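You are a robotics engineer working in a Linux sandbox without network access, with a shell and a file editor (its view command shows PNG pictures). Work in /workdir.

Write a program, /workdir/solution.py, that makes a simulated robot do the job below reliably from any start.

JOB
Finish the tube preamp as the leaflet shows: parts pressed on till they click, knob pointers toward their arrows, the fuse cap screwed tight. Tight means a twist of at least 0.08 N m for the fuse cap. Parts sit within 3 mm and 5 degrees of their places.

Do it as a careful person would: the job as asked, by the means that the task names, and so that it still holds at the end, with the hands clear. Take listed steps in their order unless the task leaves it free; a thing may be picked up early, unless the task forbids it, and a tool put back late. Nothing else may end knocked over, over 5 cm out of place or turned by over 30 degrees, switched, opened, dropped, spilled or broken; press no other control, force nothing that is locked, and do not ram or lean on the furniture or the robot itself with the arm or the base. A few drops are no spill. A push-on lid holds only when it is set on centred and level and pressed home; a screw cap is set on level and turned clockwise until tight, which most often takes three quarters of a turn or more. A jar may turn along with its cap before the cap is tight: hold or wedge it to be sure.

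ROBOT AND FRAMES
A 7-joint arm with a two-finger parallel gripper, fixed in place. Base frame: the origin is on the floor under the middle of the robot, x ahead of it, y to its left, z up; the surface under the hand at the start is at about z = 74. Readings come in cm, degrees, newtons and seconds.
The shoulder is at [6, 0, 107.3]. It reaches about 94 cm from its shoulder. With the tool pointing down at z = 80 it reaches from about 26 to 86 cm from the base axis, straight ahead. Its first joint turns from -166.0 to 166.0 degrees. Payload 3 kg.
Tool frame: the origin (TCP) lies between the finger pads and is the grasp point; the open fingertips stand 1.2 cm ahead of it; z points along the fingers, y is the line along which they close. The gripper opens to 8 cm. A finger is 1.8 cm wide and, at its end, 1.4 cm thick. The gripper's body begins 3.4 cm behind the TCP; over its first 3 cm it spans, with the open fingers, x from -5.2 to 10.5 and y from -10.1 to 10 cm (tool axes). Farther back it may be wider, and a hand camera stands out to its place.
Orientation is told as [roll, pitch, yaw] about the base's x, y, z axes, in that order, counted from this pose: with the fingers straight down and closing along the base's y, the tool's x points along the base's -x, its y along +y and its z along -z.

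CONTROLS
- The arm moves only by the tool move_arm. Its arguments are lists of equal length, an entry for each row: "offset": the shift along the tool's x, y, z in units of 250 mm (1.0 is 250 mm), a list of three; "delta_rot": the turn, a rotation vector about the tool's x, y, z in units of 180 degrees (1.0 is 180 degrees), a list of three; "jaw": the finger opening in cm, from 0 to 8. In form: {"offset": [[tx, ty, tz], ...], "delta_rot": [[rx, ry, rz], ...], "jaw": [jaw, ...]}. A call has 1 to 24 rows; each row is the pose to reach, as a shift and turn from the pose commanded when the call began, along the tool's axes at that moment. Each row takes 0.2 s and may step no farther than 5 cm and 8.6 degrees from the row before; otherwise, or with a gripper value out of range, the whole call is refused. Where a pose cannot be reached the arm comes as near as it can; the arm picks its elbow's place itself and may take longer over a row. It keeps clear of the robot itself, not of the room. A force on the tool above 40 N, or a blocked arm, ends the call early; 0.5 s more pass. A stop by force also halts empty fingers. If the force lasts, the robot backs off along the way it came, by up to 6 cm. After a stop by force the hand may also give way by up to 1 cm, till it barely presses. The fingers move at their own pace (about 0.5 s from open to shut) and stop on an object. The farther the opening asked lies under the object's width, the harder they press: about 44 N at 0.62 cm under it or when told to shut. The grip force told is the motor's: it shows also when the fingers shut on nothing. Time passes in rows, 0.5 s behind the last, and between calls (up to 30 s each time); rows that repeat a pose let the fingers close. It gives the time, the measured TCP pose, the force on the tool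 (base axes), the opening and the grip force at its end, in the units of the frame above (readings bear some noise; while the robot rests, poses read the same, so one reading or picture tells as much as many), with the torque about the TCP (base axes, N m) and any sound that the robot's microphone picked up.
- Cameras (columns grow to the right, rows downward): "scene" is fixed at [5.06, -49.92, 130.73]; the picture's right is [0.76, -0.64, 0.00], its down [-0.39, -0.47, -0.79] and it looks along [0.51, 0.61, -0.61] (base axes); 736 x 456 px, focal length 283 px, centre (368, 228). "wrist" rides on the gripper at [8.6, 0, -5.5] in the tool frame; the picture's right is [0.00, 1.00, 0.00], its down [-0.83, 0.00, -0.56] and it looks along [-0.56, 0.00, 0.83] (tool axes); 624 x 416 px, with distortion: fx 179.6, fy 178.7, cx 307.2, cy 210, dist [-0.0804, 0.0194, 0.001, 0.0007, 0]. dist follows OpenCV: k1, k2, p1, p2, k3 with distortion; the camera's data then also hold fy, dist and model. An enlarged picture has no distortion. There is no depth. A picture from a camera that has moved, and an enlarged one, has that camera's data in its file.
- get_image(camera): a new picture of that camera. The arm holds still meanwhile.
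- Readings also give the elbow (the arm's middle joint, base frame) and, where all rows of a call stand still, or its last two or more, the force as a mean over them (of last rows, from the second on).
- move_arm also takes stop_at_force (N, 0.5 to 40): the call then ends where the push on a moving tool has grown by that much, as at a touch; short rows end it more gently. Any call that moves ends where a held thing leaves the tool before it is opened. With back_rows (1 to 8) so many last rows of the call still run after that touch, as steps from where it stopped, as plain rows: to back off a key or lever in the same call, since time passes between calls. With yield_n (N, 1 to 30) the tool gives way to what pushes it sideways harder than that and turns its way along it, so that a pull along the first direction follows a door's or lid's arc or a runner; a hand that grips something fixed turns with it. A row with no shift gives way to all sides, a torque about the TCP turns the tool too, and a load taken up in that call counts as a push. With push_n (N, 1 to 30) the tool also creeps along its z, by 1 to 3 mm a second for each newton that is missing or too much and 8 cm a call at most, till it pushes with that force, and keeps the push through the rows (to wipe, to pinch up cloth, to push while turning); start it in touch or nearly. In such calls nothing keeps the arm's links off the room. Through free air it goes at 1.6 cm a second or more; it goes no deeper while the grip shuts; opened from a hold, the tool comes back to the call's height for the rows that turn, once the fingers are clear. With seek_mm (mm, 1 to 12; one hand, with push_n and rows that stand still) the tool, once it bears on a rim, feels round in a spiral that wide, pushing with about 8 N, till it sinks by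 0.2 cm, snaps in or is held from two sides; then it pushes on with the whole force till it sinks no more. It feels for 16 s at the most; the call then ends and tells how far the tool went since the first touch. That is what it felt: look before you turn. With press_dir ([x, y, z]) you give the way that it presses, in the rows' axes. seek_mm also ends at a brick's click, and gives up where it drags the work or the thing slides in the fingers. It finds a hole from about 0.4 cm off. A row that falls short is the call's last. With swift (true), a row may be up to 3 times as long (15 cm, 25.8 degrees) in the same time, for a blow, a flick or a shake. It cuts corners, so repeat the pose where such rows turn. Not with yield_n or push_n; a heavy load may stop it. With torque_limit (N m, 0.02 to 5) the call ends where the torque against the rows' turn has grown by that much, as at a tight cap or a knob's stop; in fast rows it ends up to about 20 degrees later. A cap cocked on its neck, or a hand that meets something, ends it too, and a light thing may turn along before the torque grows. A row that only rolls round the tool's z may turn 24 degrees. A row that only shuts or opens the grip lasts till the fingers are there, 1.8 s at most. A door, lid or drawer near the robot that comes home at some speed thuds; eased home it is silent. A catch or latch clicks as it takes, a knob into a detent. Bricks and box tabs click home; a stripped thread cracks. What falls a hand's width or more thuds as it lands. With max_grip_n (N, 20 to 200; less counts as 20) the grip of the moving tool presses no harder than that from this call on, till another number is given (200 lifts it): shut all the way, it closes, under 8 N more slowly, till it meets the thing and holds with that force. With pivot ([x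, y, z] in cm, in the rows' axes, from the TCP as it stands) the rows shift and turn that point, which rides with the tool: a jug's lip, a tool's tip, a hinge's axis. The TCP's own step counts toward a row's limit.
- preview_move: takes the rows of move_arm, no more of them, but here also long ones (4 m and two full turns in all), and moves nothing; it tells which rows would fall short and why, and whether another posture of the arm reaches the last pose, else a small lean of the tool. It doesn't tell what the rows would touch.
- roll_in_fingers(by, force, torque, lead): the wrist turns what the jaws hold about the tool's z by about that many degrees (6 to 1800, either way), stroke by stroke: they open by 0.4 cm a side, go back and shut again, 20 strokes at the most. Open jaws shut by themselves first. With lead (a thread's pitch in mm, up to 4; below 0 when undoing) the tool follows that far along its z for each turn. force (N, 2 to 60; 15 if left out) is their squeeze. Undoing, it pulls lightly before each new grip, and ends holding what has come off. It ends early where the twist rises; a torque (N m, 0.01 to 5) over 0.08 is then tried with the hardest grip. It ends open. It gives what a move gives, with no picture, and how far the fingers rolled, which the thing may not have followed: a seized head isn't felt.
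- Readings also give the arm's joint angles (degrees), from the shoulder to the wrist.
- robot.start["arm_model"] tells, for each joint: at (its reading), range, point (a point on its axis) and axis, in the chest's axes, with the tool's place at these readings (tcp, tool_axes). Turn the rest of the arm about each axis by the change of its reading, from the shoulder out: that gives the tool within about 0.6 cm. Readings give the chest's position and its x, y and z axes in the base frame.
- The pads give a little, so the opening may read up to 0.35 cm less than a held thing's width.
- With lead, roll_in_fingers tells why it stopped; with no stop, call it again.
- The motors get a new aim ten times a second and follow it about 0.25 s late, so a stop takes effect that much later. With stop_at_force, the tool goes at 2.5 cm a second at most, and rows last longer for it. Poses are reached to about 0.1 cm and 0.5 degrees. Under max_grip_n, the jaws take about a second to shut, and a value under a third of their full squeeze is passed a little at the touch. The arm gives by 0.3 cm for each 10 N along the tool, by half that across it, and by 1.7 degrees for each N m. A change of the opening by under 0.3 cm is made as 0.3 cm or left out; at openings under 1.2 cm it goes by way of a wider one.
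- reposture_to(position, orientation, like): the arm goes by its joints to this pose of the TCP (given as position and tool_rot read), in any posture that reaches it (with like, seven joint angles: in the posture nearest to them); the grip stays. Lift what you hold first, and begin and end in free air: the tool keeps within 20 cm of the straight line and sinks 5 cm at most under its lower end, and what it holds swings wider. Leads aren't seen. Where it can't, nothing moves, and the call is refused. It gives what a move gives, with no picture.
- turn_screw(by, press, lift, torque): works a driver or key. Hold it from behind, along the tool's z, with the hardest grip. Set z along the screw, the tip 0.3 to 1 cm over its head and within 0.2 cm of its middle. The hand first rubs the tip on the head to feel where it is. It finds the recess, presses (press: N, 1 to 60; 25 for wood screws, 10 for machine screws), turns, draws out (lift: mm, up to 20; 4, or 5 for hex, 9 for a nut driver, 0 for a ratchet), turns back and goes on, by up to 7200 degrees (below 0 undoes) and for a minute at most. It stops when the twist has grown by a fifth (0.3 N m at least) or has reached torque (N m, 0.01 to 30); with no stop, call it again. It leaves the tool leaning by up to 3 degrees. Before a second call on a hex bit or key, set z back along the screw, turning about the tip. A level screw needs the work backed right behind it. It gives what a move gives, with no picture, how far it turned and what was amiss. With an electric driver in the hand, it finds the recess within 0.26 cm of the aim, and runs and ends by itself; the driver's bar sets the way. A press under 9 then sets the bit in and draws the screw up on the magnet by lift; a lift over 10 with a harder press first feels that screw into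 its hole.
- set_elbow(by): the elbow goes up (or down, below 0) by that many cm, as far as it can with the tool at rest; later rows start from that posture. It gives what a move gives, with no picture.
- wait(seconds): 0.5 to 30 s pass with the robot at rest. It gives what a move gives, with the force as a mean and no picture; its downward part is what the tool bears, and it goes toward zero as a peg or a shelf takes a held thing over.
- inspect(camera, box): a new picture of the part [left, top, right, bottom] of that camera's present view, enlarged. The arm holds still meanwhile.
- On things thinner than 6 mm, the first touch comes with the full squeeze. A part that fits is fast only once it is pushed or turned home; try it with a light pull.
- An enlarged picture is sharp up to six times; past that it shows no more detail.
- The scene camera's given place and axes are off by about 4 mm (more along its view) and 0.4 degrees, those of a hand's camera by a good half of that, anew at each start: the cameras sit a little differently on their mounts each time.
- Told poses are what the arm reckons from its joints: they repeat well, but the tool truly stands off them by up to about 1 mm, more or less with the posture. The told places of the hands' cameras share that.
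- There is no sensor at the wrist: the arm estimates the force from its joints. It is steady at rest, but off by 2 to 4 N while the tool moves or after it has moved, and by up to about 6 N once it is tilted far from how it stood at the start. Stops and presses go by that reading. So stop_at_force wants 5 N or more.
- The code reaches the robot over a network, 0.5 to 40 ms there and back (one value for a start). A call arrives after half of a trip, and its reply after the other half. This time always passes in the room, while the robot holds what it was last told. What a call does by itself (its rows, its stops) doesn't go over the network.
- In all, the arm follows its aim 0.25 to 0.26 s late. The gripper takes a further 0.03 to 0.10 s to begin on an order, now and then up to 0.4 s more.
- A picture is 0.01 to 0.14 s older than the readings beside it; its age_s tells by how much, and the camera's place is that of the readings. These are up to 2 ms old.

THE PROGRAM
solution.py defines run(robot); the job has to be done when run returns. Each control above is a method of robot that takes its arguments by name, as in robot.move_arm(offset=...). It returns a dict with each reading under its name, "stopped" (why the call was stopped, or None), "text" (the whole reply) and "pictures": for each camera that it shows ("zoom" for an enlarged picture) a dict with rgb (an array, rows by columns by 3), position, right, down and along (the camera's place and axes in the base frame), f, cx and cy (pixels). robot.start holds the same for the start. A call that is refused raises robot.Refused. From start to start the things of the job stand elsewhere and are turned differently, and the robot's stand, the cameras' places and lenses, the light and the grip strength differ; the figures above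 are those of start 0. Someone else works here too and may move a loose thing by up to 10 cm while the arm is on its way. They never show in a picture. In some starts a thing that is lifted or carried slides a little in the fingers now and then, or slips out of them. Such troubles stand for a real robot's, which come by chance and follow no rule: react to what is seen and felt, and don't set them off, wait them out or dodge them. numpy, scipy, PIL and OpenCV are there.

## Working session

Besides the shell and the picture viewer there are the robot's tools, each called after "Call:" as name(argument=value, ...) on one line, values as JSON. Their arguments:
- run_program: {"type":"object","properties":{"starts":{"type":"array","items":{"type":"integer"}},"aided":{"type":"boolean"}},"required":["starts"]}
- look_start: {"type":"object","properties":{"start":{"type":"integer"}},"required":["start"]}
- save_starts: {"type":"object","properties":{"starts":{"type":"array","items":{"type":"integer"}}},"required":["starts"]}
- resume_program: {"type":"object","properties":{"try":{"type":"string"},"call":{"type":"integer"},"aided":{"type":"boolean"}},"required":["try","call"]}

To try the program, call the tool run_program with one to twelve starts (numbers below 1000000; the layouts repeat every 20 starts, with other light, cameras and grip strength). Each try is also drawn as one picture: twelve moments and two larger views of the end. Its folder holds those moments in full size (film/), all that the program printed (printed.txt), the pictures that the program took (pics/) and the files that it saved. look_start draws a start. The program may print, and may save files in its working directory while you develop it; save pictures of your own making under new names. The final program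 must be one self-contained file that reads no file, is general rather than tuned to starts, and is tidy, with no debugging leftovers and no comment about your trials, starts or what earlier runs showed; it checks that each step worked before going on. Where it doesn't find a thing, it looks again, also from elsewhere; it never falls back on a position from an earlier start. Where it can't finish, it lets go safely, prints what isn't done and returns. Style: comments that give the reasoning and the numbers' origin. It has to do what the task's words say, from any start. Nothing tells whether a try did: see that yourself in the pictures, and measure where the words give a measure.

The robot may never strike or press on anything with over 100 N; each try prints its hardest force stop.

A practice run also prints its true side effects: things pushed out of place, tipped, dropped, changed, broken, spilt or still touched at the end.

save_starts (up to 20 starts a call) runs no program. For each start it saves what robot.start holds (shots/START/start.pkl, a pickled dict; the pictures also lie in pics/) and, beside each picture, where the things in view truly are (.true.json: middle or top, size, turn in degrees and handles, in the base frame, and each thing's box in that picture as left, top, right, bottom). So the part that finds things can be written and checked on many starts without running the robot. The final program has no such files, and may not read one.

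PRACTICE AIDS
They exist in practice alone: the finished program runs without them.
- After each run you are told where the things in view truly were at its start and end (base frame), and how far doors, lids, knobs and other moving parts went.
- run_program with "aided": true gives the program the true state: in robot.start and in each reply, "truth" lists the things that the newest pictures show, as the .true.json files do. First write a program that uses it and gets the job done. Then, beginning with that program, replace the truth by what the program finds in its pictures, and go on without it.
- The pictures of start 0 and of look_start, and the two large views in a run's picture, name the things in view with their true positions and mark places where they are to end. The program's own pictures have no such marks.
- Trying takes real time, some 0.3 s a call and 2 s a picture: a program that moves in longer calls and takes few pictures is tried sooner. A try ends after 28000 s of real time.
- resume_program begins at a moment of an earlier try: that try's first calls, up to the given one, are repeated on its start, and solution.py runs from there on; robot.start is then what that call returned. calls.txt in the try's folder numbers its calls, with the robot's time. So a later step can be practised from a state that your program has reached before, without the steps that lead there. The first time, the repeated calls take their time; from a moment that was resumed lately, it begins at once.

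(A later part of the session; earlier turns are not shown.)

```bash
cd /workdir; cat src/40_finding.py src/50_arm.py
```

```text
# ---------------------------------------------------------------------------------------------
# Finding things of which the place is not known yet
# ---------------------------------------------------------------------------------------------

def features(tone):
    """Lightness and two hues. The hues count threefold: the light changes them least."""
    red, green, blue = np.moveaxis(np.asarray(tone, np.float32), -1, 0)
    return np.stack([(red + green + blue) / 3, 3 * (red - green), 3 * (green - blue)], -1)


def match_fixture(fixture, views, centre, span, step, yaws):
    """Correlates a fixture's painting with a plan view, within `span` of the centre pose.

    Returns the best pose and its normalised correlation; what no view shows adds nothing to it.
    """
    extent = np.hypot(*np.abs([patch[:2] for patch in fixture.patches]).max((0, 2)))
    inner, border = int(span / step), int(extent / step) + 1
    ticks = step * np.arange(-inner - border, inner + border + 1)
    tone, shown = plan_view(views, carry(centre, grid(ticks, ticks, [fixture.level])))
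    shown = shown.reshape(len(ticks), len(ticks), 1).astype(np.float32)
    plan = features(tone).reshape(len(ticks), len(ticks), 3) * shown
    cells = grid(ticks[inner:-inner], ticks[inner:-inner], [0]).reshape(2 * border + 1, -1, 3)

    def total(image, kernel):
        return cv2.matchTemplate(np.float32(image), np.float32(kernel), cv2.TM_CCORR)

    best = centre, -1.0
    for yaw in yaws:
        x, y, _ = np.moveaxis(cells @ spin(Z, yaw), -1, 0)
        painting = np.zeros(cells.shape)
        for (x0, x1), (y0, y1), colour in fixture.patches:
            painting[(x0 < x) & (x < x1) & (y0 < y) & (y < y1)] = colour
        mask = painting[..., :1] > 0
        painting = features(painting)
        painting = (painting - painting[mask[..., 0]].mean(0)) * mask
        count = np.maximum(total(shown, mask), 1)
        product, scatter = total(plan, painting), total((plan ** 2).sum(2), mask)
        for channel in range(3):
            level = total(plan[..., channel], mask)
            product -= level * total(shown, painting[..., channel]) / count
            scatter -= level ** 2 / count
        energy = (painting ** 2).sum()
        # The floor under the scatter keeps a blank place from matching by its grain.
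        score = product / np.sqrt(energy * np.maximum(scatter, 0.2 * energy))
        cell = np.unravel_index(score.argmax(), score.shape)
        if score[cell] > best[1]:
            place = step * (np.array([*cell, inner]) - inner)
            best = centre @ pose(spin(Z, yaw), place), float(score[cell])
    return best


class Spotter:
    """Scores many guesses of a part's place and axis at once, against several views."""

    def __init__(self, kind, views, solids, blur):
        self.kind, self.views, self.solids = kind, views, solids
        tone, low, high = kind.paint or (None, 0, kind.height)
        body = grid([0], 0.55 * kind.radius_at(high) * np.arange(-1, 2), np.linspace(low, high, 4))
        # For every 10 degrees between the axis and the line of sight: 32 points of the outline
        # and 12 of the body, flattened to complex numbers (along the axis as it appears, across).
        places, tangents = [], []
        for turn in spin(Y, np.arange(0.01, 181, 10)):
            rows = kind.outline(kind.middle + 30 * turn @ Z)
            share = np.cumsum(rows[:, 7])
            rows = rows[np.searchsorted(share, (np.arange(32) + 0.5) / 32 * share[-1])]
            flat = -turn @ X + 1j * Y
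            places.append((np.vstack([rows[:, :3], body]) - kind.middle) @ flat)
            tangents.append(rows[:, 3:6] @ flat)
        self.places, self.tangents = np.complex64(places), np.complex64(tangents)
        self.edges, self.tints = [], []
        for view in views:
            pixels = max(blur * view.focal * abs(view.axes[2, 2] / (view.eye[2] - TABLE)), 0.7)
            # An edge is told by its doubled angle, so that its two senses count alike.
            dx, dy = (cv2.Sobel(view.tone, cv2.CV_32F, *way) / 4 for way in ((1, 0), (0, 1)))
            doubled = -((dx + 1j * dy) ** 2).mean(2)
            doubled *= 1.5 * pixels / (np.abs(doubled) + FAINT ** 2)
            edges = cv2.GaussianBlur(np.float32(np.dstack([doubled.real, doubled.imag])), (0, 0), pixels)
            # Many edges close together count no more than a single clear one.
            self.edges.append(edges / np.maximum(length(edges), 1)[..., None])
            tint = view.tint(tone) if tone else np.ones_like(view.tone[..., :1])
            self.tints.append(cv2.GaussianBlur(tint, (0, 0), pixels)[..., None])

    def shown(self, view, middles):
        shown = view.contains(view.project(middles))
        fronts = middles[shown] + self.kind.radius * unit(view.eye - middles[shown])
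        shown[shown] = view.shows(fronts, self.solids)
        return shown

    def tinted(self, middles):
        """How much of the part's tone the views show at these points."""
        shown = [self.shown(view, middles) for view in self.views]
        tints = [view.sample(view.project(middles), tint)[:, 0]
                 for view, tint in zip(self.views, self.tints)]
        return np.multiply(shown, tints).sum(0) / (np.sum(shown, 0) + 0.5)

    def score(self, middles, axes):
        total, count = np.zeros(len(middles)), np.zeros(len(middles))
        for view, edges, tint in zip(self.views, self.edges, self.tints):
            shown = self.shown(view, middles)
            middle, axis, sight = middles[shown], axes[shown], unit(view.eye - middles[shown])
            across = unit(np.cross(axis, sight))
            centre, along, side = (np.complex64(view.project(middle + way) @ (1, 1j))[:, None]
                                   for way in (0, np.cross(sight, across), across))
            along, side = along - centre, side - centre
            entry = np.rint(np.degrees(np.arccos(np.clip((axis * sight).sum(1), -1, 1))) / 10)
            place, tangent = self.places[entry.astype(int)], self.tangents[entry.astype(int)]
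            pixels = centre + place.real * along + place.imag * side
            pixels = np.stack([pixels.real, pixels.imag], -1)
            doubled = (tangent.real * along + tangent.imag * side) ** 2
            found = view.sample(pixels[:, :32], edges)
            agreement = found[..., 0] * doubled.real + found[..., 1] * doubled.imag
            agreement = (agreement / (np.abs(doubled) + 1e-6)).mean(1)
            tinted = view.sample(pixels[:, 32:], tint).mean((1, 2))
            total[shown] += np.sqrt(np.maximum(agreement, 0) * (0.1 + tinted))
            count[shown] += 1
        return (total / (count + 0.2)) ** 2  # by the roots, so that the views have to agree


def resting_poses(kind, places, solids):
    """Middles and axes of a part that stands, lies or leans at each of the places (x, y)."""
    def rise(tilt):
        return ((kind.middle - kind.skin) @ spin(Y, tilt)[2]).max()

    rests = [(Z, rise(0)), (Z, rise(0) - kind.pins[0]), (-Z, rise(180))]  # the second: in a rack
    for yaw in range(0, 360, 20):
        rests += [(spin(Z, yaw) @ spin(Y, tilt) @ Z, rise(tilt)) for tilt in (68, 90, 112)]
        rests.append((spin(Z, yaw) @ X, rise(90) + 0.6))  # across a rim
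    floor = floor_under(places, solids)
    middles = np.vstack([np.c_[places, floor + height] for _, height in rests])
    return middles, np.repeat([axis for axis, _ in rests], len(places), 0)


def floor_under(places, solids):
    """The height of the highest wide, level top at each place (x, y)."""
    floor = np.full(len(places), TABLE)
    for solid in solids:
        top = solid.frame[2, 3] + solid.half[2]
        if solid.frame[2, 2] > 0.999 and solid.half[:2].min() > 1.4 and not solid.is_round:
            under = solid.distance(np.c_[places, np.full(len(places), top)]) < 0.01
            floor[under] = np.maximum(floor[under], top)
    return floor


LOOSE = np.array([0.5, 0.5, 0.5, 10, 10, 10])  # the spread of a part that has been spotted
WIDE_REACHES, FINE_REACHES = (0.5, 0.35, 0.25, 0.15, 0.1, 0.07), (0.2, 0.12, 0.08, 0.05, 0.04)


def tint_of(kind, frame, views, solids):
    """How well (0 to 1) the views show a part's own tone on it; a middling value if it has none."""
    if kind.paint is None:
        return 0.7
    tone, low, high = kind.paint
    body = carry(frame, np.vstack([ring(0, 0, height, 0.5 * kind.radius_at(high), count=6)[:, :3]
                                   for height in np.linspace(low, high, 5)]))
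    tints = [view.sample(view.project(body), view.tint(tone))
             [view.shows(body + kind.radius * unit(view.eye - body), solids)] for view in views]
    return float(np.vstack(tints).sum() / max(sum(map(len, tints)), 1))


def fit_part(kind, frame, views, solids, reaches=FINE_REACHES, spread=LOOSE):
    """Fits a part's outline; returns its pose and how sure (0 to 1) it is to be that part."""
    middle = point_of(frame, kind.middle)
    views = [view for view in views if view.contains(view.project(middle))]
    solids = [solid for solid in solids if solid.distance(middle) < 10]  # the views are steep
    if not views:
        return frame, 0.0
    frame, share = fit(kind, frame, views, spread, reaches, solids)
    return frame, share * min(0.5 + tint_of(kind, frame, views, solids), 1)


def read_pointer(frame, views):
    """An upright knob's pose, turned so that its y axis runs along its pointer.

    The pointer is where the top is palest. Its direction is then taken from its two long
    edges alone, since an error of 0.03 in the knob's place would count as 3 degrees.
    """
    turned = frame @ pose(spin(Z, np.arange(0, 360, 4)))
    stripes = carry(turned, grid([0], (0.5, 0.65, 0.8), [POINTER.level]))
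    tones = plan_view(views, stripes.reshape(-1, 3))[0]
    frame = turned[(tones.min(1) / (tones.max(1) + 0.1)).reshape(-1, 3).sum(1).argmax()]
    turns = []
    for view in views:
        stripe, share = fit(POINTER, frame, [view], (0.2, 0.01, 0.01, 0.01, 0.01, 20),
                            (0.1, 0.06, 0.04, 0.03, 0.02), about=frame @ pose(place=(0, 0.5, 2)))
        turns.append((turn_between(frame, stripe)[2], share + 1e-6))
    angles, shares = np.transpose(turns)
    return frame @ pose(spin(Z, np.average(angles, weights=shares ** 4)))


def fit_standing(kind, frame, views, solids):
    """Fits a part that stands at a known height."""
    spread = np.array([0.4, 0.4, 0.01, 0.01, 0.01, 0.01])
    frame, sure = fit_part(kind, frame, views, solids, (0.3, *FINE_REACHES), spread)
    return read_pointer(frame, views) if kind.pointer else frame, sure


def fits_in(kind, frame, solids):
    """Whether a part could be at a pose: its axis may not run into any solid. The lowest 1.5 of
    an upright one don't count, since it may stand in a hole."""
    heights = np.linspace(1.5 if frame[2, 2] > 0.98 else 0.8, kind.height - 0.5, 8)
    return clearance(solids, carry(frame, heights[:, None] * Z), 1) > 0.2 * kind.radius


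def spot_parts(kind, views, centre, span, solids, count, apart):
    """Poses of parts of a kind within `span` of a point, and how sure each is; the best first.

    Resting poses on a grid are scored against blurred edges, and `count` of the best, at least
    `apart` from each other or turned differently, are then fitted.
    """
    step = min(0.5, kind.radius, span / 7)
    places = grid(*[np.arange(at - span, at + span, step) for at in centre[:2]])
    places = places[length(places - centre[:2]) < span]
    spotter = Spotter(kind, views, solids, 0.4 * step)
    floor = floor_under(places, solids)
    lying, standing = (np.c_[places, floor + up] for up in (kind.radius + 0.3, kind.height / 2))
    free = clearance(solids, lying[:, None], 1) > 0.3 * kind.radius
    places = places[free & (np.maximum(spotter.tinted(lying), spotter.tinted(standing)) > 0.1)]
    if len(places) == 0:
        return []
    middles, axes = resting_poses(kind, places, solids)
    chunks = np.array_split(np.arange(len(middles)), len(middles) // 20000 + 1)
    scores = np.concatenate([spotter.score(middles[chunk], axes[chunk]) for chunk in chunks])
    found, rest = [], np.argsort(-scores)
    while len(rest) and len(found) < count:
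        middle, axis = middles[rest[0]], axes[rest[0]]
        frame = pose(swing(Z, axis), middle - axis * kind.height / 2)
        found.append(fit_part(kind, frame, views, solids, (0.25, 0.15, 0.1, 0.07)))
        rest = rest[(length(middles[rest] - middle) > apart) | (length(axes[rest] - axis) > apart / 2)]
    return sorted(found, key=lambda spotted: -spotted[1])


def pin_down(kind, views, centre, span, solids):
    """The pose of a part near a point in close views, and how sure it is.

    A spotted pose may be end for end, or shifted along the axis from one ring to the next,
    so those are tried too.
    """
    fits = []
    for frame, _ in spot_parts(kind, views, centre, span, solids, 30, 0.6)[:3]:
        for flip, shift in grid((0, 180), (-0.5, 0, 0.5)):
            change = pose(spin(X, flip), kind.middle + shift * Z) @ pose(place=-kind.middle)
            fits.append(fit_part(kind, frame @ change, views, solids))
    return max([found for found in fits if fits_in(kind, found[0], solids)],
               key=lambda found: found[1], default=(None, 0.0))


def at_rest(kind, frame, solids):
    """A fitted pose, tidied by what is known of a part that rests on something.

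    One that is nearly upright is upright. One that lies gets a level y axis, so that grips
    counted from it close level. None is sunk into the floor, which is where fits err most.
    """
    middle, axis = point_of(frame, kind.middle), frame[:3, 2]
    if axis[2] > 0.99:
        rotation = swing(axis, Z) @ frame[:3, :3]
    else:
        level = unit(np.cross(Z + 1e-6 * X, axis))
        rotation = np.c_[np.cross(level, axis), level, axis]
    frame = pose(rotation, middle - rotation @ kind.middle)
    skin = carry(frame, kind.skin)
    sunk = (floor_under(skin[:, :2], solids) - skin[:, 2]).max()
    return shifted(frame, Z * sunk) if 0 < sunk < 0.3 else frame
# ---------------------------------------------------------------------------------------------
# The robot
# ---------------------------------------------------------------------------------------------

class Trouble(Exception):
    """A step went wrong in a way that another attempt may mend."""


OPEN = 8.0
FORCE_STEP = 10  # a touch; the force reading wanders by up to 4 N either way while moving

# The hand in the tool frame: its body, a box on one side, the camera and its bracket on the
# other, then the wrist with its handle.
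HAND = [box((-2.3, 2.3), (-10.2, 10.2), (-6, -3.4)), box((-3.2, 3.2), (-10.2, 10.2), (-11, -6)),
        box((-5.2, -2.3), (-1.7, 1.7), (-8.2, -4.3)), box((7.3, 10.7), (-1.6, 1.6), (-8.3, -5)),
        box((2.5, 8), (-1.6, 1.6), (-9.6, -7.2)),
        post(0, 0, 5, (-30, -11)), box((-3, 3), (-9, 0), (-16, -11))]
HAND_SKIN = [solid.skin(spacing) for solid, spacing in zip(HAND, (1, 1.6, 1, 1, 1.6, 2.5, 2))]
FOREARM_RADIUS = 8


# One finger, from its pad outward; it thickens toward the hand.
FINGER = [box((-0.9, 0.9), (0, thick), z)
          for thick, z in ((1.45, (-0.6, 1.2)), (2.05, (-1.5, -0.6)), (2.6, (-3.4, -1.5)))]
FINGER_SKIN = [solid.skin(spacing) for solid, spacing in zip(FINGER, (0.45, 0.7, 0.9))]


def fingers(opening):
    return [solid.at(pose(spin(Z, side)) @ pose(place=Y * opening / 2))
            for solid in FINGER for side in (0, 180)]


def room_for(skins, tools, solids, enough):
    """The clearance of point clouds that ride on the tool, at each of its poses."""
    return np.min([clearance(solids, carry(tools, skin), enough) for skin in skins], 0)


class Kinematics:
    """The arm's model, to tell ahead which poses it reaches and by which way."""

    def __init__(self, start):
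        model = start["arm_model"]
        chest = pose(np.transpose(start["chest axes"]), start["chest position"])
        self.zero = np.array(model["at"], float)
        self.low, self.high = np.array(model["range"], float).T + [[4], [-4]]
        self.low[3] = 36  # straighter than this, the elbow no longer adds to the reach
        self.points = carry(chest, np.array(model["point"]))
        self.axes = unit(np.array(model["axis"]) @ chest[:3, :3].T)
        tool_axes = Rotation.from_matrix(np.transpose(model["tool_axes"])).as_matrix()
        self.tool = chest @ pose(tool_axes, model["tcp"])
        self.shoulder = self.points[0]

    def forward(self, joints):
        """For rows of joint angles: the tool's poses, and each joint's place and axis."""
        chain, points, axes = pose(), [], []
        for point, axis, angle in zip(self.points, self.axes, (joints - self.zero).T):
            rotation = spin(axis, angle)
            chain = chain @ pose(rotation, point - rotation @ point)
            points.append(point_of(chain, point))
            axes.append(chain[:, :3, :3] @ axis)
        return chain @ self.tool, np.stack(points, 1), np.stack(axes, 1)

    def bearing(self, places):
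        return np.degrees(np.arctan2(*(places - self.shoulder).T[1::-1]))

    def solve(self, tools, joints=None):
        """Joint angles for tool poses, by damped least squares; and which are reached."""
        if joints is None:  # the elbow up, the arm toward the goal, the hand turned to suit
            joints = np.tile([0.0, 20, 0, 110, 0, 50, 0], (len(tools), 1))
            yaw = np.degrees(np.arctan2(-tools[:, 1, 0] - tools[:, 0, 1],
                                        tools[:, 1, 1] - tools[:, 0, 0]))
            middle = (self.low[6] + self.high[6]) / 2
            joints[:, 0] = self.bearing(tools[:, :3, 3])
            joints[:, 6] = middle + wrap(joints[:, 0] - yaw - middle)
        joints = np.clip(np.broadcast_to(joints, (len(tools), 7)), self.low, self.high)
        lever = 20  # cm of shift that count as much as a radian
        for _ in range(40):
            now, points, axes = self.forward(joints)
            turn = Rotation.from_matrix(tools[:, :3, :3] @ now[:, :3, :3].transpose(0, 2, 1))
            error = np.c_[tools[:, :3, 3] - now[:, :3, 3], lever * turn.as_rotvec()]
            if length(error).max() < 0.01:
                break
            effect = np.dstack([np.cross(axes, now[:, None, :3, 3] - points), lever * axes])
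            for _ in range(2):  # the second time without the joints that ran into a limit
                damped = effect.transpose(0, 2, 1) @ effect + np.eye(6)
                step = np.degrees(effect @ np.linalg.solve(damped, error[..., None]))[..., 0]
                effect[np.where(step < 0, joints <= self.low, joints >= self.high)] = 0
            step /= np.maximum(1, np.abs(step).max(1, keepdims=True) / 15)
            joints = np.clip(joints + step, self.low, self.high)
        return joints, length(error) < 0.05

    def ease(self, joints):
        """How far the joint nearest to a limit is from it."""
        return np.minimum(joints - self.low, self.high - joints).min(-1)

    def forearm_room(self, joints, solids):
        points = self.forward(joints)[1]
        bones = points[:, 4:5] + np.linspace(0, 1, 5)[:, None] * (points[:, 3:4] - points[:, 4:5])
        return clearance(solids, bones, 2 * FOREARM_RADIUS) - FOREARM_RADIUS


def straight_line(start, end, step, turn_step=6):
    """Poses from one pose (left out) to another, no farther apart than the steps."""
    way, turn = end[:3, 3] - start[:3, 3], turn_between(start, end)
    count = int(max(length(way) / step, length(turn) / turn_step)) + 1
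    share = np.arange(1, count + 1) / count
    return pose(start[:3, :3] @ spin(turn, share), start[:3, 3] + share[:, None] * way)


class Arm:
    """The robot's controls in terms of poses, and its latest readings."""

    def __init__(self, robot):
        self.robot = robot
        self.model = Kinematics(robot.start)
        self.sounds = []
        self.note(robot.start)
        self.jaw = OPEN
        self.mount, self.light = np.zeros(6), np.ones(3)
        self.optics = robot.start["pictures"]["wrist"]
        axes = np.transpose([self.optics[name] for name in ("right", "down", "along")])
        self.lens = np.linalg.inv(self.tool) @ pose(axes, self.optics["position"])

    def note(self, reply):
        rotation = Rotation.from_euler("xyz", reply["tool_rot"], degrees=True).as_matrix()
        self.tool = pose(rotation @ DOWN, reply["position"])
        self.joints = np.array(reply["joint angles"], float)
        self.width, self.stopped = reply["gripper_width"], reply["stopped"]
        self.force = np.array(reply.get("mean force", reply["force"]))
        self.sounds.append(str(reply.get("heard", "")))

    def heard(self, sound, since):
        return any(sound in sounds for sounds in self.sounds[since:])

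    def rows(self, tools):
        """Tool poses as the rows of a call.

        They are told from the measured pose, while the arm counts them from the commanded one,
        so each call also takes out the error that the one before has left.
        """
        offsets = (tools[:, :3, 3] - self.tool[:3, 3]) @ self.tool[:3, :3]
        return dict(offset=(offsets / 25).tolist(), jaw=[float(self.jaw)] * len(tools),
                    delta_rot=(turn_between(self.tool, tools) / 180).tolist())

    def follow(self, tools, **options):
        """Runs through tool poses; returns False where a call was stopped or fell short."""
        # 20 rows of 7 degrees stay under the half turn that a rotation vector can tell.
        for rows in np.array_split(tools, -(-len(tools) // 20)):
            lead_in = straight_line(self.tool, rows[0], 4.5, 8)
            if len(lead_in) > 3:
                return False
            self.note(self.robot.move_arm(**self.rows(np.vstack([lead_in, rows[1:]])), **options))
            if self.stopped:
                return False
        return True

    def move(self, goal, step=1.5, **options):
        return self.follow(straight_line(self.tool, goal, step), **options)

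    def stay(self, rows, **options):
        self.follow(np.tile(self.tool, (rows, 1, 1)), **options)

    def set_jaw(self, opening, **options):
        self.jaw = opening
        self.stay(3, **options)

    def misses(self, goal, distance, angle):
        return (length(goal[:3, 3] - self.tool[:3, 3]) > distance
                or length(turn_between(self.tool, goal)) > angle)

    def settle(self, goal):
        """Moves to a pose and trims away what the joints' friction leaves, about 0.1 cm."""
        for _ in range(4):
            if not self.move(goal) or not self.misses(goal, 0.06, 0.4):
                return

    def feel_to(self, goal):
        """Moves slowly, ready to stop at a touch; returns whether it got there."""
        for _ in range(2):  # a stop that the noise has caused does not come twice in a row
            if self.move(goal, 0.5, stop_at_force=FORCE_STEP):
                break
        return not self.misses(goal, 0.3, 2)

    def reposture(self, goal, joints):
        angles = Rotation.from_matrix(goal[:3, :3] @ DOWN).as_euler("xyz", degrees=True)
        self.note(self.robot.reposture_to(position=goal[:3, 3].tolist(),
                                          orientation=angles.tolist(), like=joints.tolist()))

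    def look(self, point, radius):
        """An enlarged wrist picture of what lies within `radius` of a point."""
        self.stay(1)  # a picture may be 0.14 s old, so the arm has to be at rest
        optics = self.optics
        height, width = optics["rgb"].shape[:2]
        seen = point_of(np.linalg.inv(self.tool @ self.lens), point)
        depth = max(seen[2], 1)
        spread = (seen[:2] ** 2).sum() / depth ** 2
        bent = seen[:2] / depth * (1 + optics["dist"][0] * spread + optics["dist"][1] * spread ** 2)
        # Enlarging more than six times shows no more.
        half = np.clip(optics["f"] * radius / depth, height / 12, height / 2)
        half = half * np.array([width / height, 1])
        middle = np.clip(optics["f"] * bent + (optics["cx"], optics["cy"]),
                         half, (width, height) - half)
        corners = np.rint(np.r_[middle - half, middle + half]).astype(int)
        reply = self.robot.inspect(camera="wrist", box=corners.tolist())
        hand = [solid.at(self.tool) for solid in fingers(self.width) + HAND[:1]]
        return View(reply["pictures"]["zoom"], self.mount, hand, self.light)
```

```bash
cd /workdir; cat src/60_planning.py
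```

```text
# ---------------------------------------------------------------------------------------------
# Planning
# ---------------------------------------------------------------------------------------------

@dataclass(eq=False)
class Part:
    kind: Kind
    frame: np.ndarray  # where it was last seen
    lost: bool = False  # it has to be looked for before it is taken
    confirmed: bool = False  # a close look has just shown that it has not moved
    socket: tuple = None  # where it is installed

    @property
    def middle(self):
        return point_of(self.frame, self.kind.middle)

    @property
    def upright(self):
        return self.frame[2, 2] > 0.98


class World:
    """Where the fixtures and the parts are, and what the hand holds."""

    def __init__(self):
        self.fixtures, self.parts = {}, []
        self.held = self.grip = self.in_hand = None  # a part, and its pose in the tool frame

    def place(self, fixture, frame):
        """Notes a fixture's pose; what is installed on the chassis goes with it."""
        for part in self.parts:
            if fixture is CHASSIS and part.socket:
                part.frame = frame @ np.linalg.inv(self.fixtures[CHASSIS]) @ part.frame
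        self.fixtures[fixture] = frame

    def solids(self, *without):
        things = list(self.fixtures.items())
        things += [(part.kind, part.frame) for part in self.parts
                   if not part.lost and part not in (*without, self.held)]
        return [solid.at(frame) for shape, frame in things for solid in shape.solids]

    def on_deck(self):
        """What may hide the chassis's marks: its power transformer, and the parts on it."""
        return [CHASSIS.solids[1].at(self.fixtures[CHASSIS]),
                *[solid.at(part.frame) for part in self.parts if part.socket
                  for solid in part.kind.solids]]

    def loose(self, kind=None):
        return [part for part in self.parts if part.socket is None and kind in (None, part.kind)]

    def seat(self, socket, height):
        """The pose of a part whose foot is that high over the deck, at a socket."""
        return self.fixtures[CHASSIS] @ pose(place=(*socket, DECK + height))


TRAVEL_ROOM = 2.5  # kept from everything while the arm moves fast
HOVER = 7.0  # the hand comes down on a part, or with one, from this far above
# The room wanted at a grip, since fits are good to about 0.1 and poses to half a degree: for
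# the fingers, for the hand's body, and between the open fingers and the part itself.
FINGER_ROOM, HAND_ROOM, JAW_ROOM = 0.1, 0.3, 0.25
AMPLE = 0.35  # more room than this beyond what is wanted is of no more use


@dataclass
class Grip:
    taking: np.ndarray  # the tool's pose as it closes
    pose: np.ndarray  # the tool in the part's frame, once the fingers have set the part straight
    width: float  # of the part between the fingers
    opening: float
    room: float  # beyond what is wanted
    merit: float

    @property
    def lean(self):
        """The angle between the fingers and the part's axis; 0 is from its top."""
        return tilt_of(self.pose)


@dataclass
class Move:
    """How to take a part, and the pose that it is to be brought to: at a socket or on the mat."""
    part: Part
    grip: Grip
    goal: np.ndarray
    socket: tuple
    room: float  # at the goal


def way_out(tools):
    """As nearly up as the tool can go without its fingers moving toward the part."""
    closing = tools[..., :3, 1]
    return unit(Z - closing[..., 2:] * closing)


def tilt_of(tools):
    return np.degrees(np.arccos(np.clip(-tools[..., 2, 2], -1, 1)))


def finger_room(tools, openings, solids):
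    sides = pose(spin(Z, [0, 180]))[:, None] @ pose(place=np.reshape(openings, (-1, 1)) * Y / 2)
    return room_for(FINGER_SKIN, tools @ sides, solids, 1).min(0)


def grip_poses(roll, turn, lean, skew, hold, short, aside):
    """Tool poses in a part's frame.

    The tool is turned about the part's axis, leans from it, and is rolled about its own z: by 0
    or 180 to close across the part, by 90 or 270 to close on its ends, and by `skew` more. Its
    grasp point stays `short` of the axis and `aside` from it, at the height `hold`.
    """
    rotation = spin(Z, turn) @ spin(Y, -lean) @ DOWN @ spin(Z, roll + skew)
    return pose(rotation, hold[:, None] * Z) @ pose(place=aside[:, None] * X - short[:, None] * Z)


class Planner:
    def __init__(self, arm, world):
        self.arm, self.model, self.world = arm, arm.model, world
        self.dice = np.random.default_rng(0)

    def riders(self):
        """Point clouds of all that moves with the tool."""
        skins = HAND_SKIN + [np.vstack([solid.skin(1) for solid in fingers(self.arm.width)])]
        if self.world.held:
            skins.append(carry(self.world.in_hand, self.world.held.kind.skin))
        return skins

    def route(self, goal, joints):
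        """Up, across and down to a pose, as low as is clear; or None.

        The way across is straight in the joints, so that the wrist turns the way it can.
        """
        start, solids, riders = self.arm.tool, self.world.solids(), self.riders()
        for rise in (0, 3, 6, 10, 15, 21):
            ends = np.array([start, goal])
            ends[:, 2, 3] = height = ends[:, 2, 3].max() + rise
            (first, last), _ = self.model.solve(ends, np.array([self.arm.joints, joints]))
            for count in range(1, 200):
                angles = first + np.linspace(0, 1, count + 1)[:, None] * (last - first)
                across = self.model.forward(angles)[0]
                across[:, 2, 3] = np.maximum(across[:, 2, 3], height)
                if (length(np.diff(across[:, :3, 3], axis=0)).max() < 4
                        and length(turn_between(across[:-1], across[1:])).max() < 7):
                    break
            across[-1] = ends[1]
            if (room_for(riders, across, solids, TRAVEL_ROOM).min() >= TRAVEL_ROOM
                    and self.model.forearm_room(angles, solids).min() > 0):
                return ends[0], across[1:], last
        return None

    def viewpoints(self, points, distance, count, without=None, avoid=()):
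        """Tool poses, with their joints, that show the points from `count` different sides."""
        target, solids = points.mean(0), self.world.solids()
        # The camera sees from 12 degrees before the tool's z to the fingers, at 55 behind it.
        margin = np.degrees(np.arctan(length(points - target).max() / distance))
        sights = np.linspace(min(margin - 8, 22), max(50 - margin, 22), 3)
        tilt, yaw, sight, away = grid((0, 15, 30), np.arange(0, 360, 30), sights,
                                      distance * np.array([1, 1.3])).T
        rotations = spin(Z, self.model.bearing(target)) @ spin(Y, -tilt) @ spin(Z, yaw) @ DOWN
        ways = (rotations @ spin(Y, -sight))[:, :, 2]
        eyes = target - away[:, None] * ways
        tools = pose(rotations, eyes - rotations @ self.arm.lens[:3, 3])
        joints, good = self.model.solve(tools)
        good &= room_for(self.riders(), tools, solids, 2) >= 2
        good &= (self.model.ease(joints) > 2) & (ways[:, 2] < -0.6)
        hidden = np.zeros((len(eyes), len(points)), bool)
        for solid in self.world.solids(without):
            hidden |= solid.hides(np.tile(points, (len(eyes), 1)),
                                  np.repeat(eyes, len(points), 0)).reshape(hidden.shape)
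        merit = (-3 * hidden.mean(1) - 2 * ways[:, 2] - away / distance - tilt / 200
                 - np.abs(joints - self.arm.joints).max(1) / 900)
        chosen, taken = [], [unit(target - eye) for eye in avoid]
        while len(chosen) < count and good.any():
            # Two lines of sight tell the depth well from about 40 degrees apart.
            apart = np.min([np.full(len(ways), 0.7)] + [length(ways - way) for way in taken], 0)
            best = np.argmax(np.where(good, merit + 2 * apart, -np.inf))
            chosen.append((tools[best], joints[best]))
            taken.append(ways[best])
            good[best] = False
        return sorted(chosen, key=lambda view: abs(view[1][6] - self.arm.joints[6]))

    def judge(self, tools, widths, openings, solids):
        """For tool poses at which a grip closes or opens: the room to spare, and a merit."""
        rooms = [np.full(len(tools), AMPLE), (76 - tilt_of(tools)) / 10]  # beyond, the wrist dips
        for raised in (tools, shifted(tools, 3 * way_out(tools))):
            rooms += [finger_room(raised, gap, solids) - FINGER_ROOM for gap in (widths, openings)]
            rooms.append((room_for(HAND_SKIN, raised, solids, 1.5) - HAND_ROOM) / 2)
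        room, merit = np.min(rooms, 0), -tilt_of(tools) / 100
        # The joints take long to work out, so that is left out for the hopeless poses.
        hopeful = room > min(room.max(), 0) - 0.6
        joints, _ = self.model.solve(tools[hopeful])
        reached = self.model.forward(joints)[0]
        miss = (length(reached[:, :3, 3] - tools[hopeful, :3, 3])
                + length(turn_between(reached, tools[hopeful])) / 3)
        ease = np.minimum(self.model.ease(joints), 30)
        room[hopeful] = np.min([room[hopeful], np.where(miss > 0.05, -0.3 - miss / 3, ease / 15),
                                self.model.forearm_room(joints, solids) / 3], 0)
        merit[hopeful] += ease / 40
        room[~hopeful] -= 1
        return room, merit + 6 * room

    def grips(self, part, roll, values, solids):
        """Grips for rows of (turn, lean, skew, hold, short, aside, gap); the best first."""
        kind, by_ends = part.kind, roll % 180 != 0
        turn, lean, skew, hold, short, aside, gap = values.T
        tools = part.frame @ grip_poses(roll, turn, lean, skew, hold, short, aside)
        straight = np.full_like(lean, 90) if by_ends else lean
        # But for the pointer of a standing knob, a part is alike all round its axis.
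        poses = grip_poses(roll, turn * (kind.pointer and part.upright), straight, 0 * skew,
                           hold, short, aside)
        widths = np.full_like(gap, kind.height if by_ends else kind.width)
        openings = np.minimum(np.maximum(widths, 2 * kind.radius) + gap, OPEN)
        room, merit = self.judge(tools, widths, openings, solids)
        body = [solid.at(part.frame) for solid in kind.solids]
        own = np.minimum(finger_room(tools, openings, body) - JAW_ROOM,
                         room_for(HAND_SKIN[:3], tools, body, 1) - HAND_ROOM)
        # Shallow and crooked grips are the less sure, and a grip on the ends than one across.
        merit += (6 * np.minimum(own - room, 0) + np.minimum(own, 0.5) - 1.2 * short ** 2
                  - (skew / 25) ** 2 - ((lean - straight) / 12) ** 2 - np.abs(aside)
                  - (0.5 if by_ends else 0.4 * np.abs(hold - kind.holds[0])))
        return [(Grip(tools[k], poses[k], widths[k], openings[k], min(room[k], own[k]), merit[k]),
                 values[k]) for k in np.argsort(-merit)]

    def top_grips(self, part, leans, solids):
        turns = np.arange(0, 360, 7.5 if part.kind.pointer else 15)
        values = grid(turns, leans, [0], part.kind.holds, [0], [0], (0.7, 1.4, 2.4))
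        return [grip for grip, _ in self.grips(part, 0, values, solids)]

    def climb(self, part, roll, low, high, solids):
        """The best grip between bounds, by drawing values ever closer round the best so far."""
        low, high = np.array(low, float), np.array(high, float)
        best = self.grips(part, roll, self.dice.uniform(low, high, (400, 7)), solids)[:10]
        for spread in (0.2, 0.14, 0.1, 0.07, 0.04):
            values = np.repeat([values for _, values in best], 10, 0)
            values = np.clip(self.dice.normal(values, spread * (high - low)), low, high)
            best = sorted(best + self.grips(part, roll, values, solids),
                          key=lambda found: -found[0].merit)[:10]
        return best[0][0]

    def side_grips(self, part, solids, to_stand):
        """Grips on a part that is not upright: to stand it up with, or else just to shift it.

        Its frame's x axis points down, so a turn of 0 comes from above. To stand it up, the
        hand leans over its top with the camera on that side: with less lean than 61 the camera
        meets the bench now, and with more than 66 the hand does afterward.
        """
        kind, slope = part.kind, np.degrees(np.arccos(part.frame[2, 2]))
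        turn, short = 40 if slope < 150 else 180, kind.short
        if to_stand:
            return [self.climb(part, 180, (-turn, 61, 0, min(kind.holds), 0.2, 0, 0.6),
                               (turn, 66, 0, max(kind.holds), short, 0, 2), solids)]
        lean = np.clip([slope - 40, slope + 40], 35, 150)
        grips = [self.climb(part, roll, (-turn, lean[0], -30, 0.25 * kind.height, 0.2, 0, 0.6),
                            (turn, lean[1], 30, 0.8 * kind.height, short, 0, 2), solids)
                 for roll in (0, 180)]
        if kind.height < OPEN - 1:
            grips += [self.climb(part, roll, (-turn, 75, -15, kind.height / 2, 0.2, -0.55, 0.6),
                                 (turn, 105, 15, kind.height / 2, short, 0.55, 2), solids)
                      for roll in (90, 270)]
        return sorted(grips, key=lambda grip: -grip.merit)

    def rests(self, part, upright):
        """Poses of a part that stands, or lies, on the mat with room around it."""
        places = grid(*[np.arange(low + 3.5, high - 3, 2.5) for low, high in MAT], [0])
        places = carry(self.world.fixtures[BENCH], places)
        room = clearance(self.world.solids(part)[1:], places[:, None] + Z, 12)  # not the bench top
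        away = np.abs(length((places - self.model.shoulder)[:, :2]) - 52)  # the best of the reach
        chosen = []
        for index in np.argsort(away / 8 - room):
            if room[index] > 4.5 and all(length(places[index] - other) > 5 for other in chosen):
                chosen.append(places[index])
        rotation = spin(Y, 0 if upright else 90 + part.kind.taper)
        turned = spin(Z, np.arange(0, 360, 20)) @ rotation
        offsets = turned @ part.kind.middle * (1, 1, 0) + Z * (part.kind.skin @ rotation[2]).min()
        return pose(turned, np.reshape(chosen[:8], (-1, 1, 3)) - offsets).reshape(-1, 4, 4)

    def seats(self, part, socket):
        """Poses of a part at home in a socket; a knob's pointer has to face the back."""
        turns = spin(Z, [0] if part.kind.pointer else np.arange(0, 360, 10))
        return self.world.seat(socket, part.kind.home) @ pose(turns)

    def best_move(self, part, grips, slack, socket=None, upright=True):
        """The best pair of one of the grips and a goal for it, or None."""
        kind, solids = part.kind, self.world.solids(part)
        grips = [grip for grip in grips if grip.room >= -slack]
        goals = self.seats(part, socket) if socket else self.rests(part, upright)
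        if not grips or len(goals) == 0:
            return None
        sequel = 0
        if not upright:  # it is laid down so as to be stood up next, even if it rolls a little
            stand = grip_poses(180, *np.array([[0, 65, 0, kind.holds[0], kind.short - 0.2, 0]]).T)
            sequel = np.min([self.judge(shifted(goals @ stand, aside * goals[:, :3, 1]),
                                        kind.width, kind.width + 2, solids)[1]
                             for aside in (-1.5, 1.5)], 0)
        # Grips that differ only in how they come at the part are alike at the goal.
        distinct = {}
        for grip in grips:
            distinct.setdefault(((np.round(grip.pose, 3) + 0.0).tobytes(), grip.opening), grip)
        grips = list(distinct.values())[:max(8, 1500 // len(goals))]
        widths, openings = np.repeat([(grip.width, grip.opening) for grip in grips], len(goals), 0).T
        room, merit = self.judge(np.vstack([goals @ grip.pose for grip in grips]), widths, openings, solids)
        merit = merit.reshape(len(grips), -1) + 2 * sequel + [[grip.merit] for grip in grips]
        best = np.where(room >= -slack, merit.ravel(), -np.inf).argmax()
        if room[best] < -slack:
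            return None
        return Move(part, grips[best // len(goals)], goals[best % len(goals)], socket, room[best])

    def goal_of_held(self, socket):
        """Where to bring the held part as it now lies in the fingers: at a socket, or on the mat."""
        world = self.world
        grip = replace(world.grip, pose=np.linalg.inv(world.in_hand), room=AMPLE)
        for slack in (0.1, 0.4):
            for upright in (True,) if socket else (True, False):
                if move := self.best_move(world.held, [grip], slack, socket, upright):
                    return move.goal
        raise Trouble(f"there is no room for the hand with the {world.held.kind.name}")

    def own_move(self, part, socket, slack, solids):
        """The move of a part that gets it farthest toward its socket, or just out of the way.

        Pressing is surest along the fingers, so a part that can only be had with them leaning
        is first set down nearer. A fuse needs no pressing and would hardly stand.
        """
        if part.upright:
            any_lean = (0, -10, 10, -20, 20, -30, 30)
            choices = [((0,), socket, 0), ((-8, 8), socket, 0), ((-15, 15), socket, 0),
                       ((-22, -15, -8, 0, 8, 15, 22), socket, 0.1)] if socket else []
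            choices.append((any_lean, socket if part.kind is FUSE else None, slack))
            for leans, goal, leeway in choices:
                if move := self.best_move(part, self.top_grips(part, leans, solids), leeway, goal):
                    return move
            return None
        grips = self.side_grips(part, solids, True)
        move = self.best_move(part, grips, -0.1, socket if part.kind is FUSE else None)
        return move or self.best_move(part, self.side_grips(part, solids, False), slack, None, False)

    def next_move(self, part, socket):
        """The part's own move; or that of a loose neighbour, if the grip is much better then."""
        solids, others = self.world.solids(part), [p for p in self.world.loose() if p is not part]
        move = self.own_move(part, socket, 0.3, solids)
        if move and move.grip.room > 0.12:
            return move
        freer = self.own_move(part, socket, 0.3, self.world.solids(part, *others))
        if freer and (move is None or freer.grip.room > move.grip.room + 0.1):
            grip = freer.grip
            rooms = [self.judge(grip.taking[None], grip.width, grip.opening, self.world.solids(
                part, *[p for p in others if p is not other]))[0][0] for other in others]
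            for index in np.argsort(rooms):
                other = others[index]
                if rooms[index] < grip.room - 0.05 and not other.lost:
                    if aside := self.own_move(other, None, 0, self.world.solids(other)):
                        return aside
        return move
```

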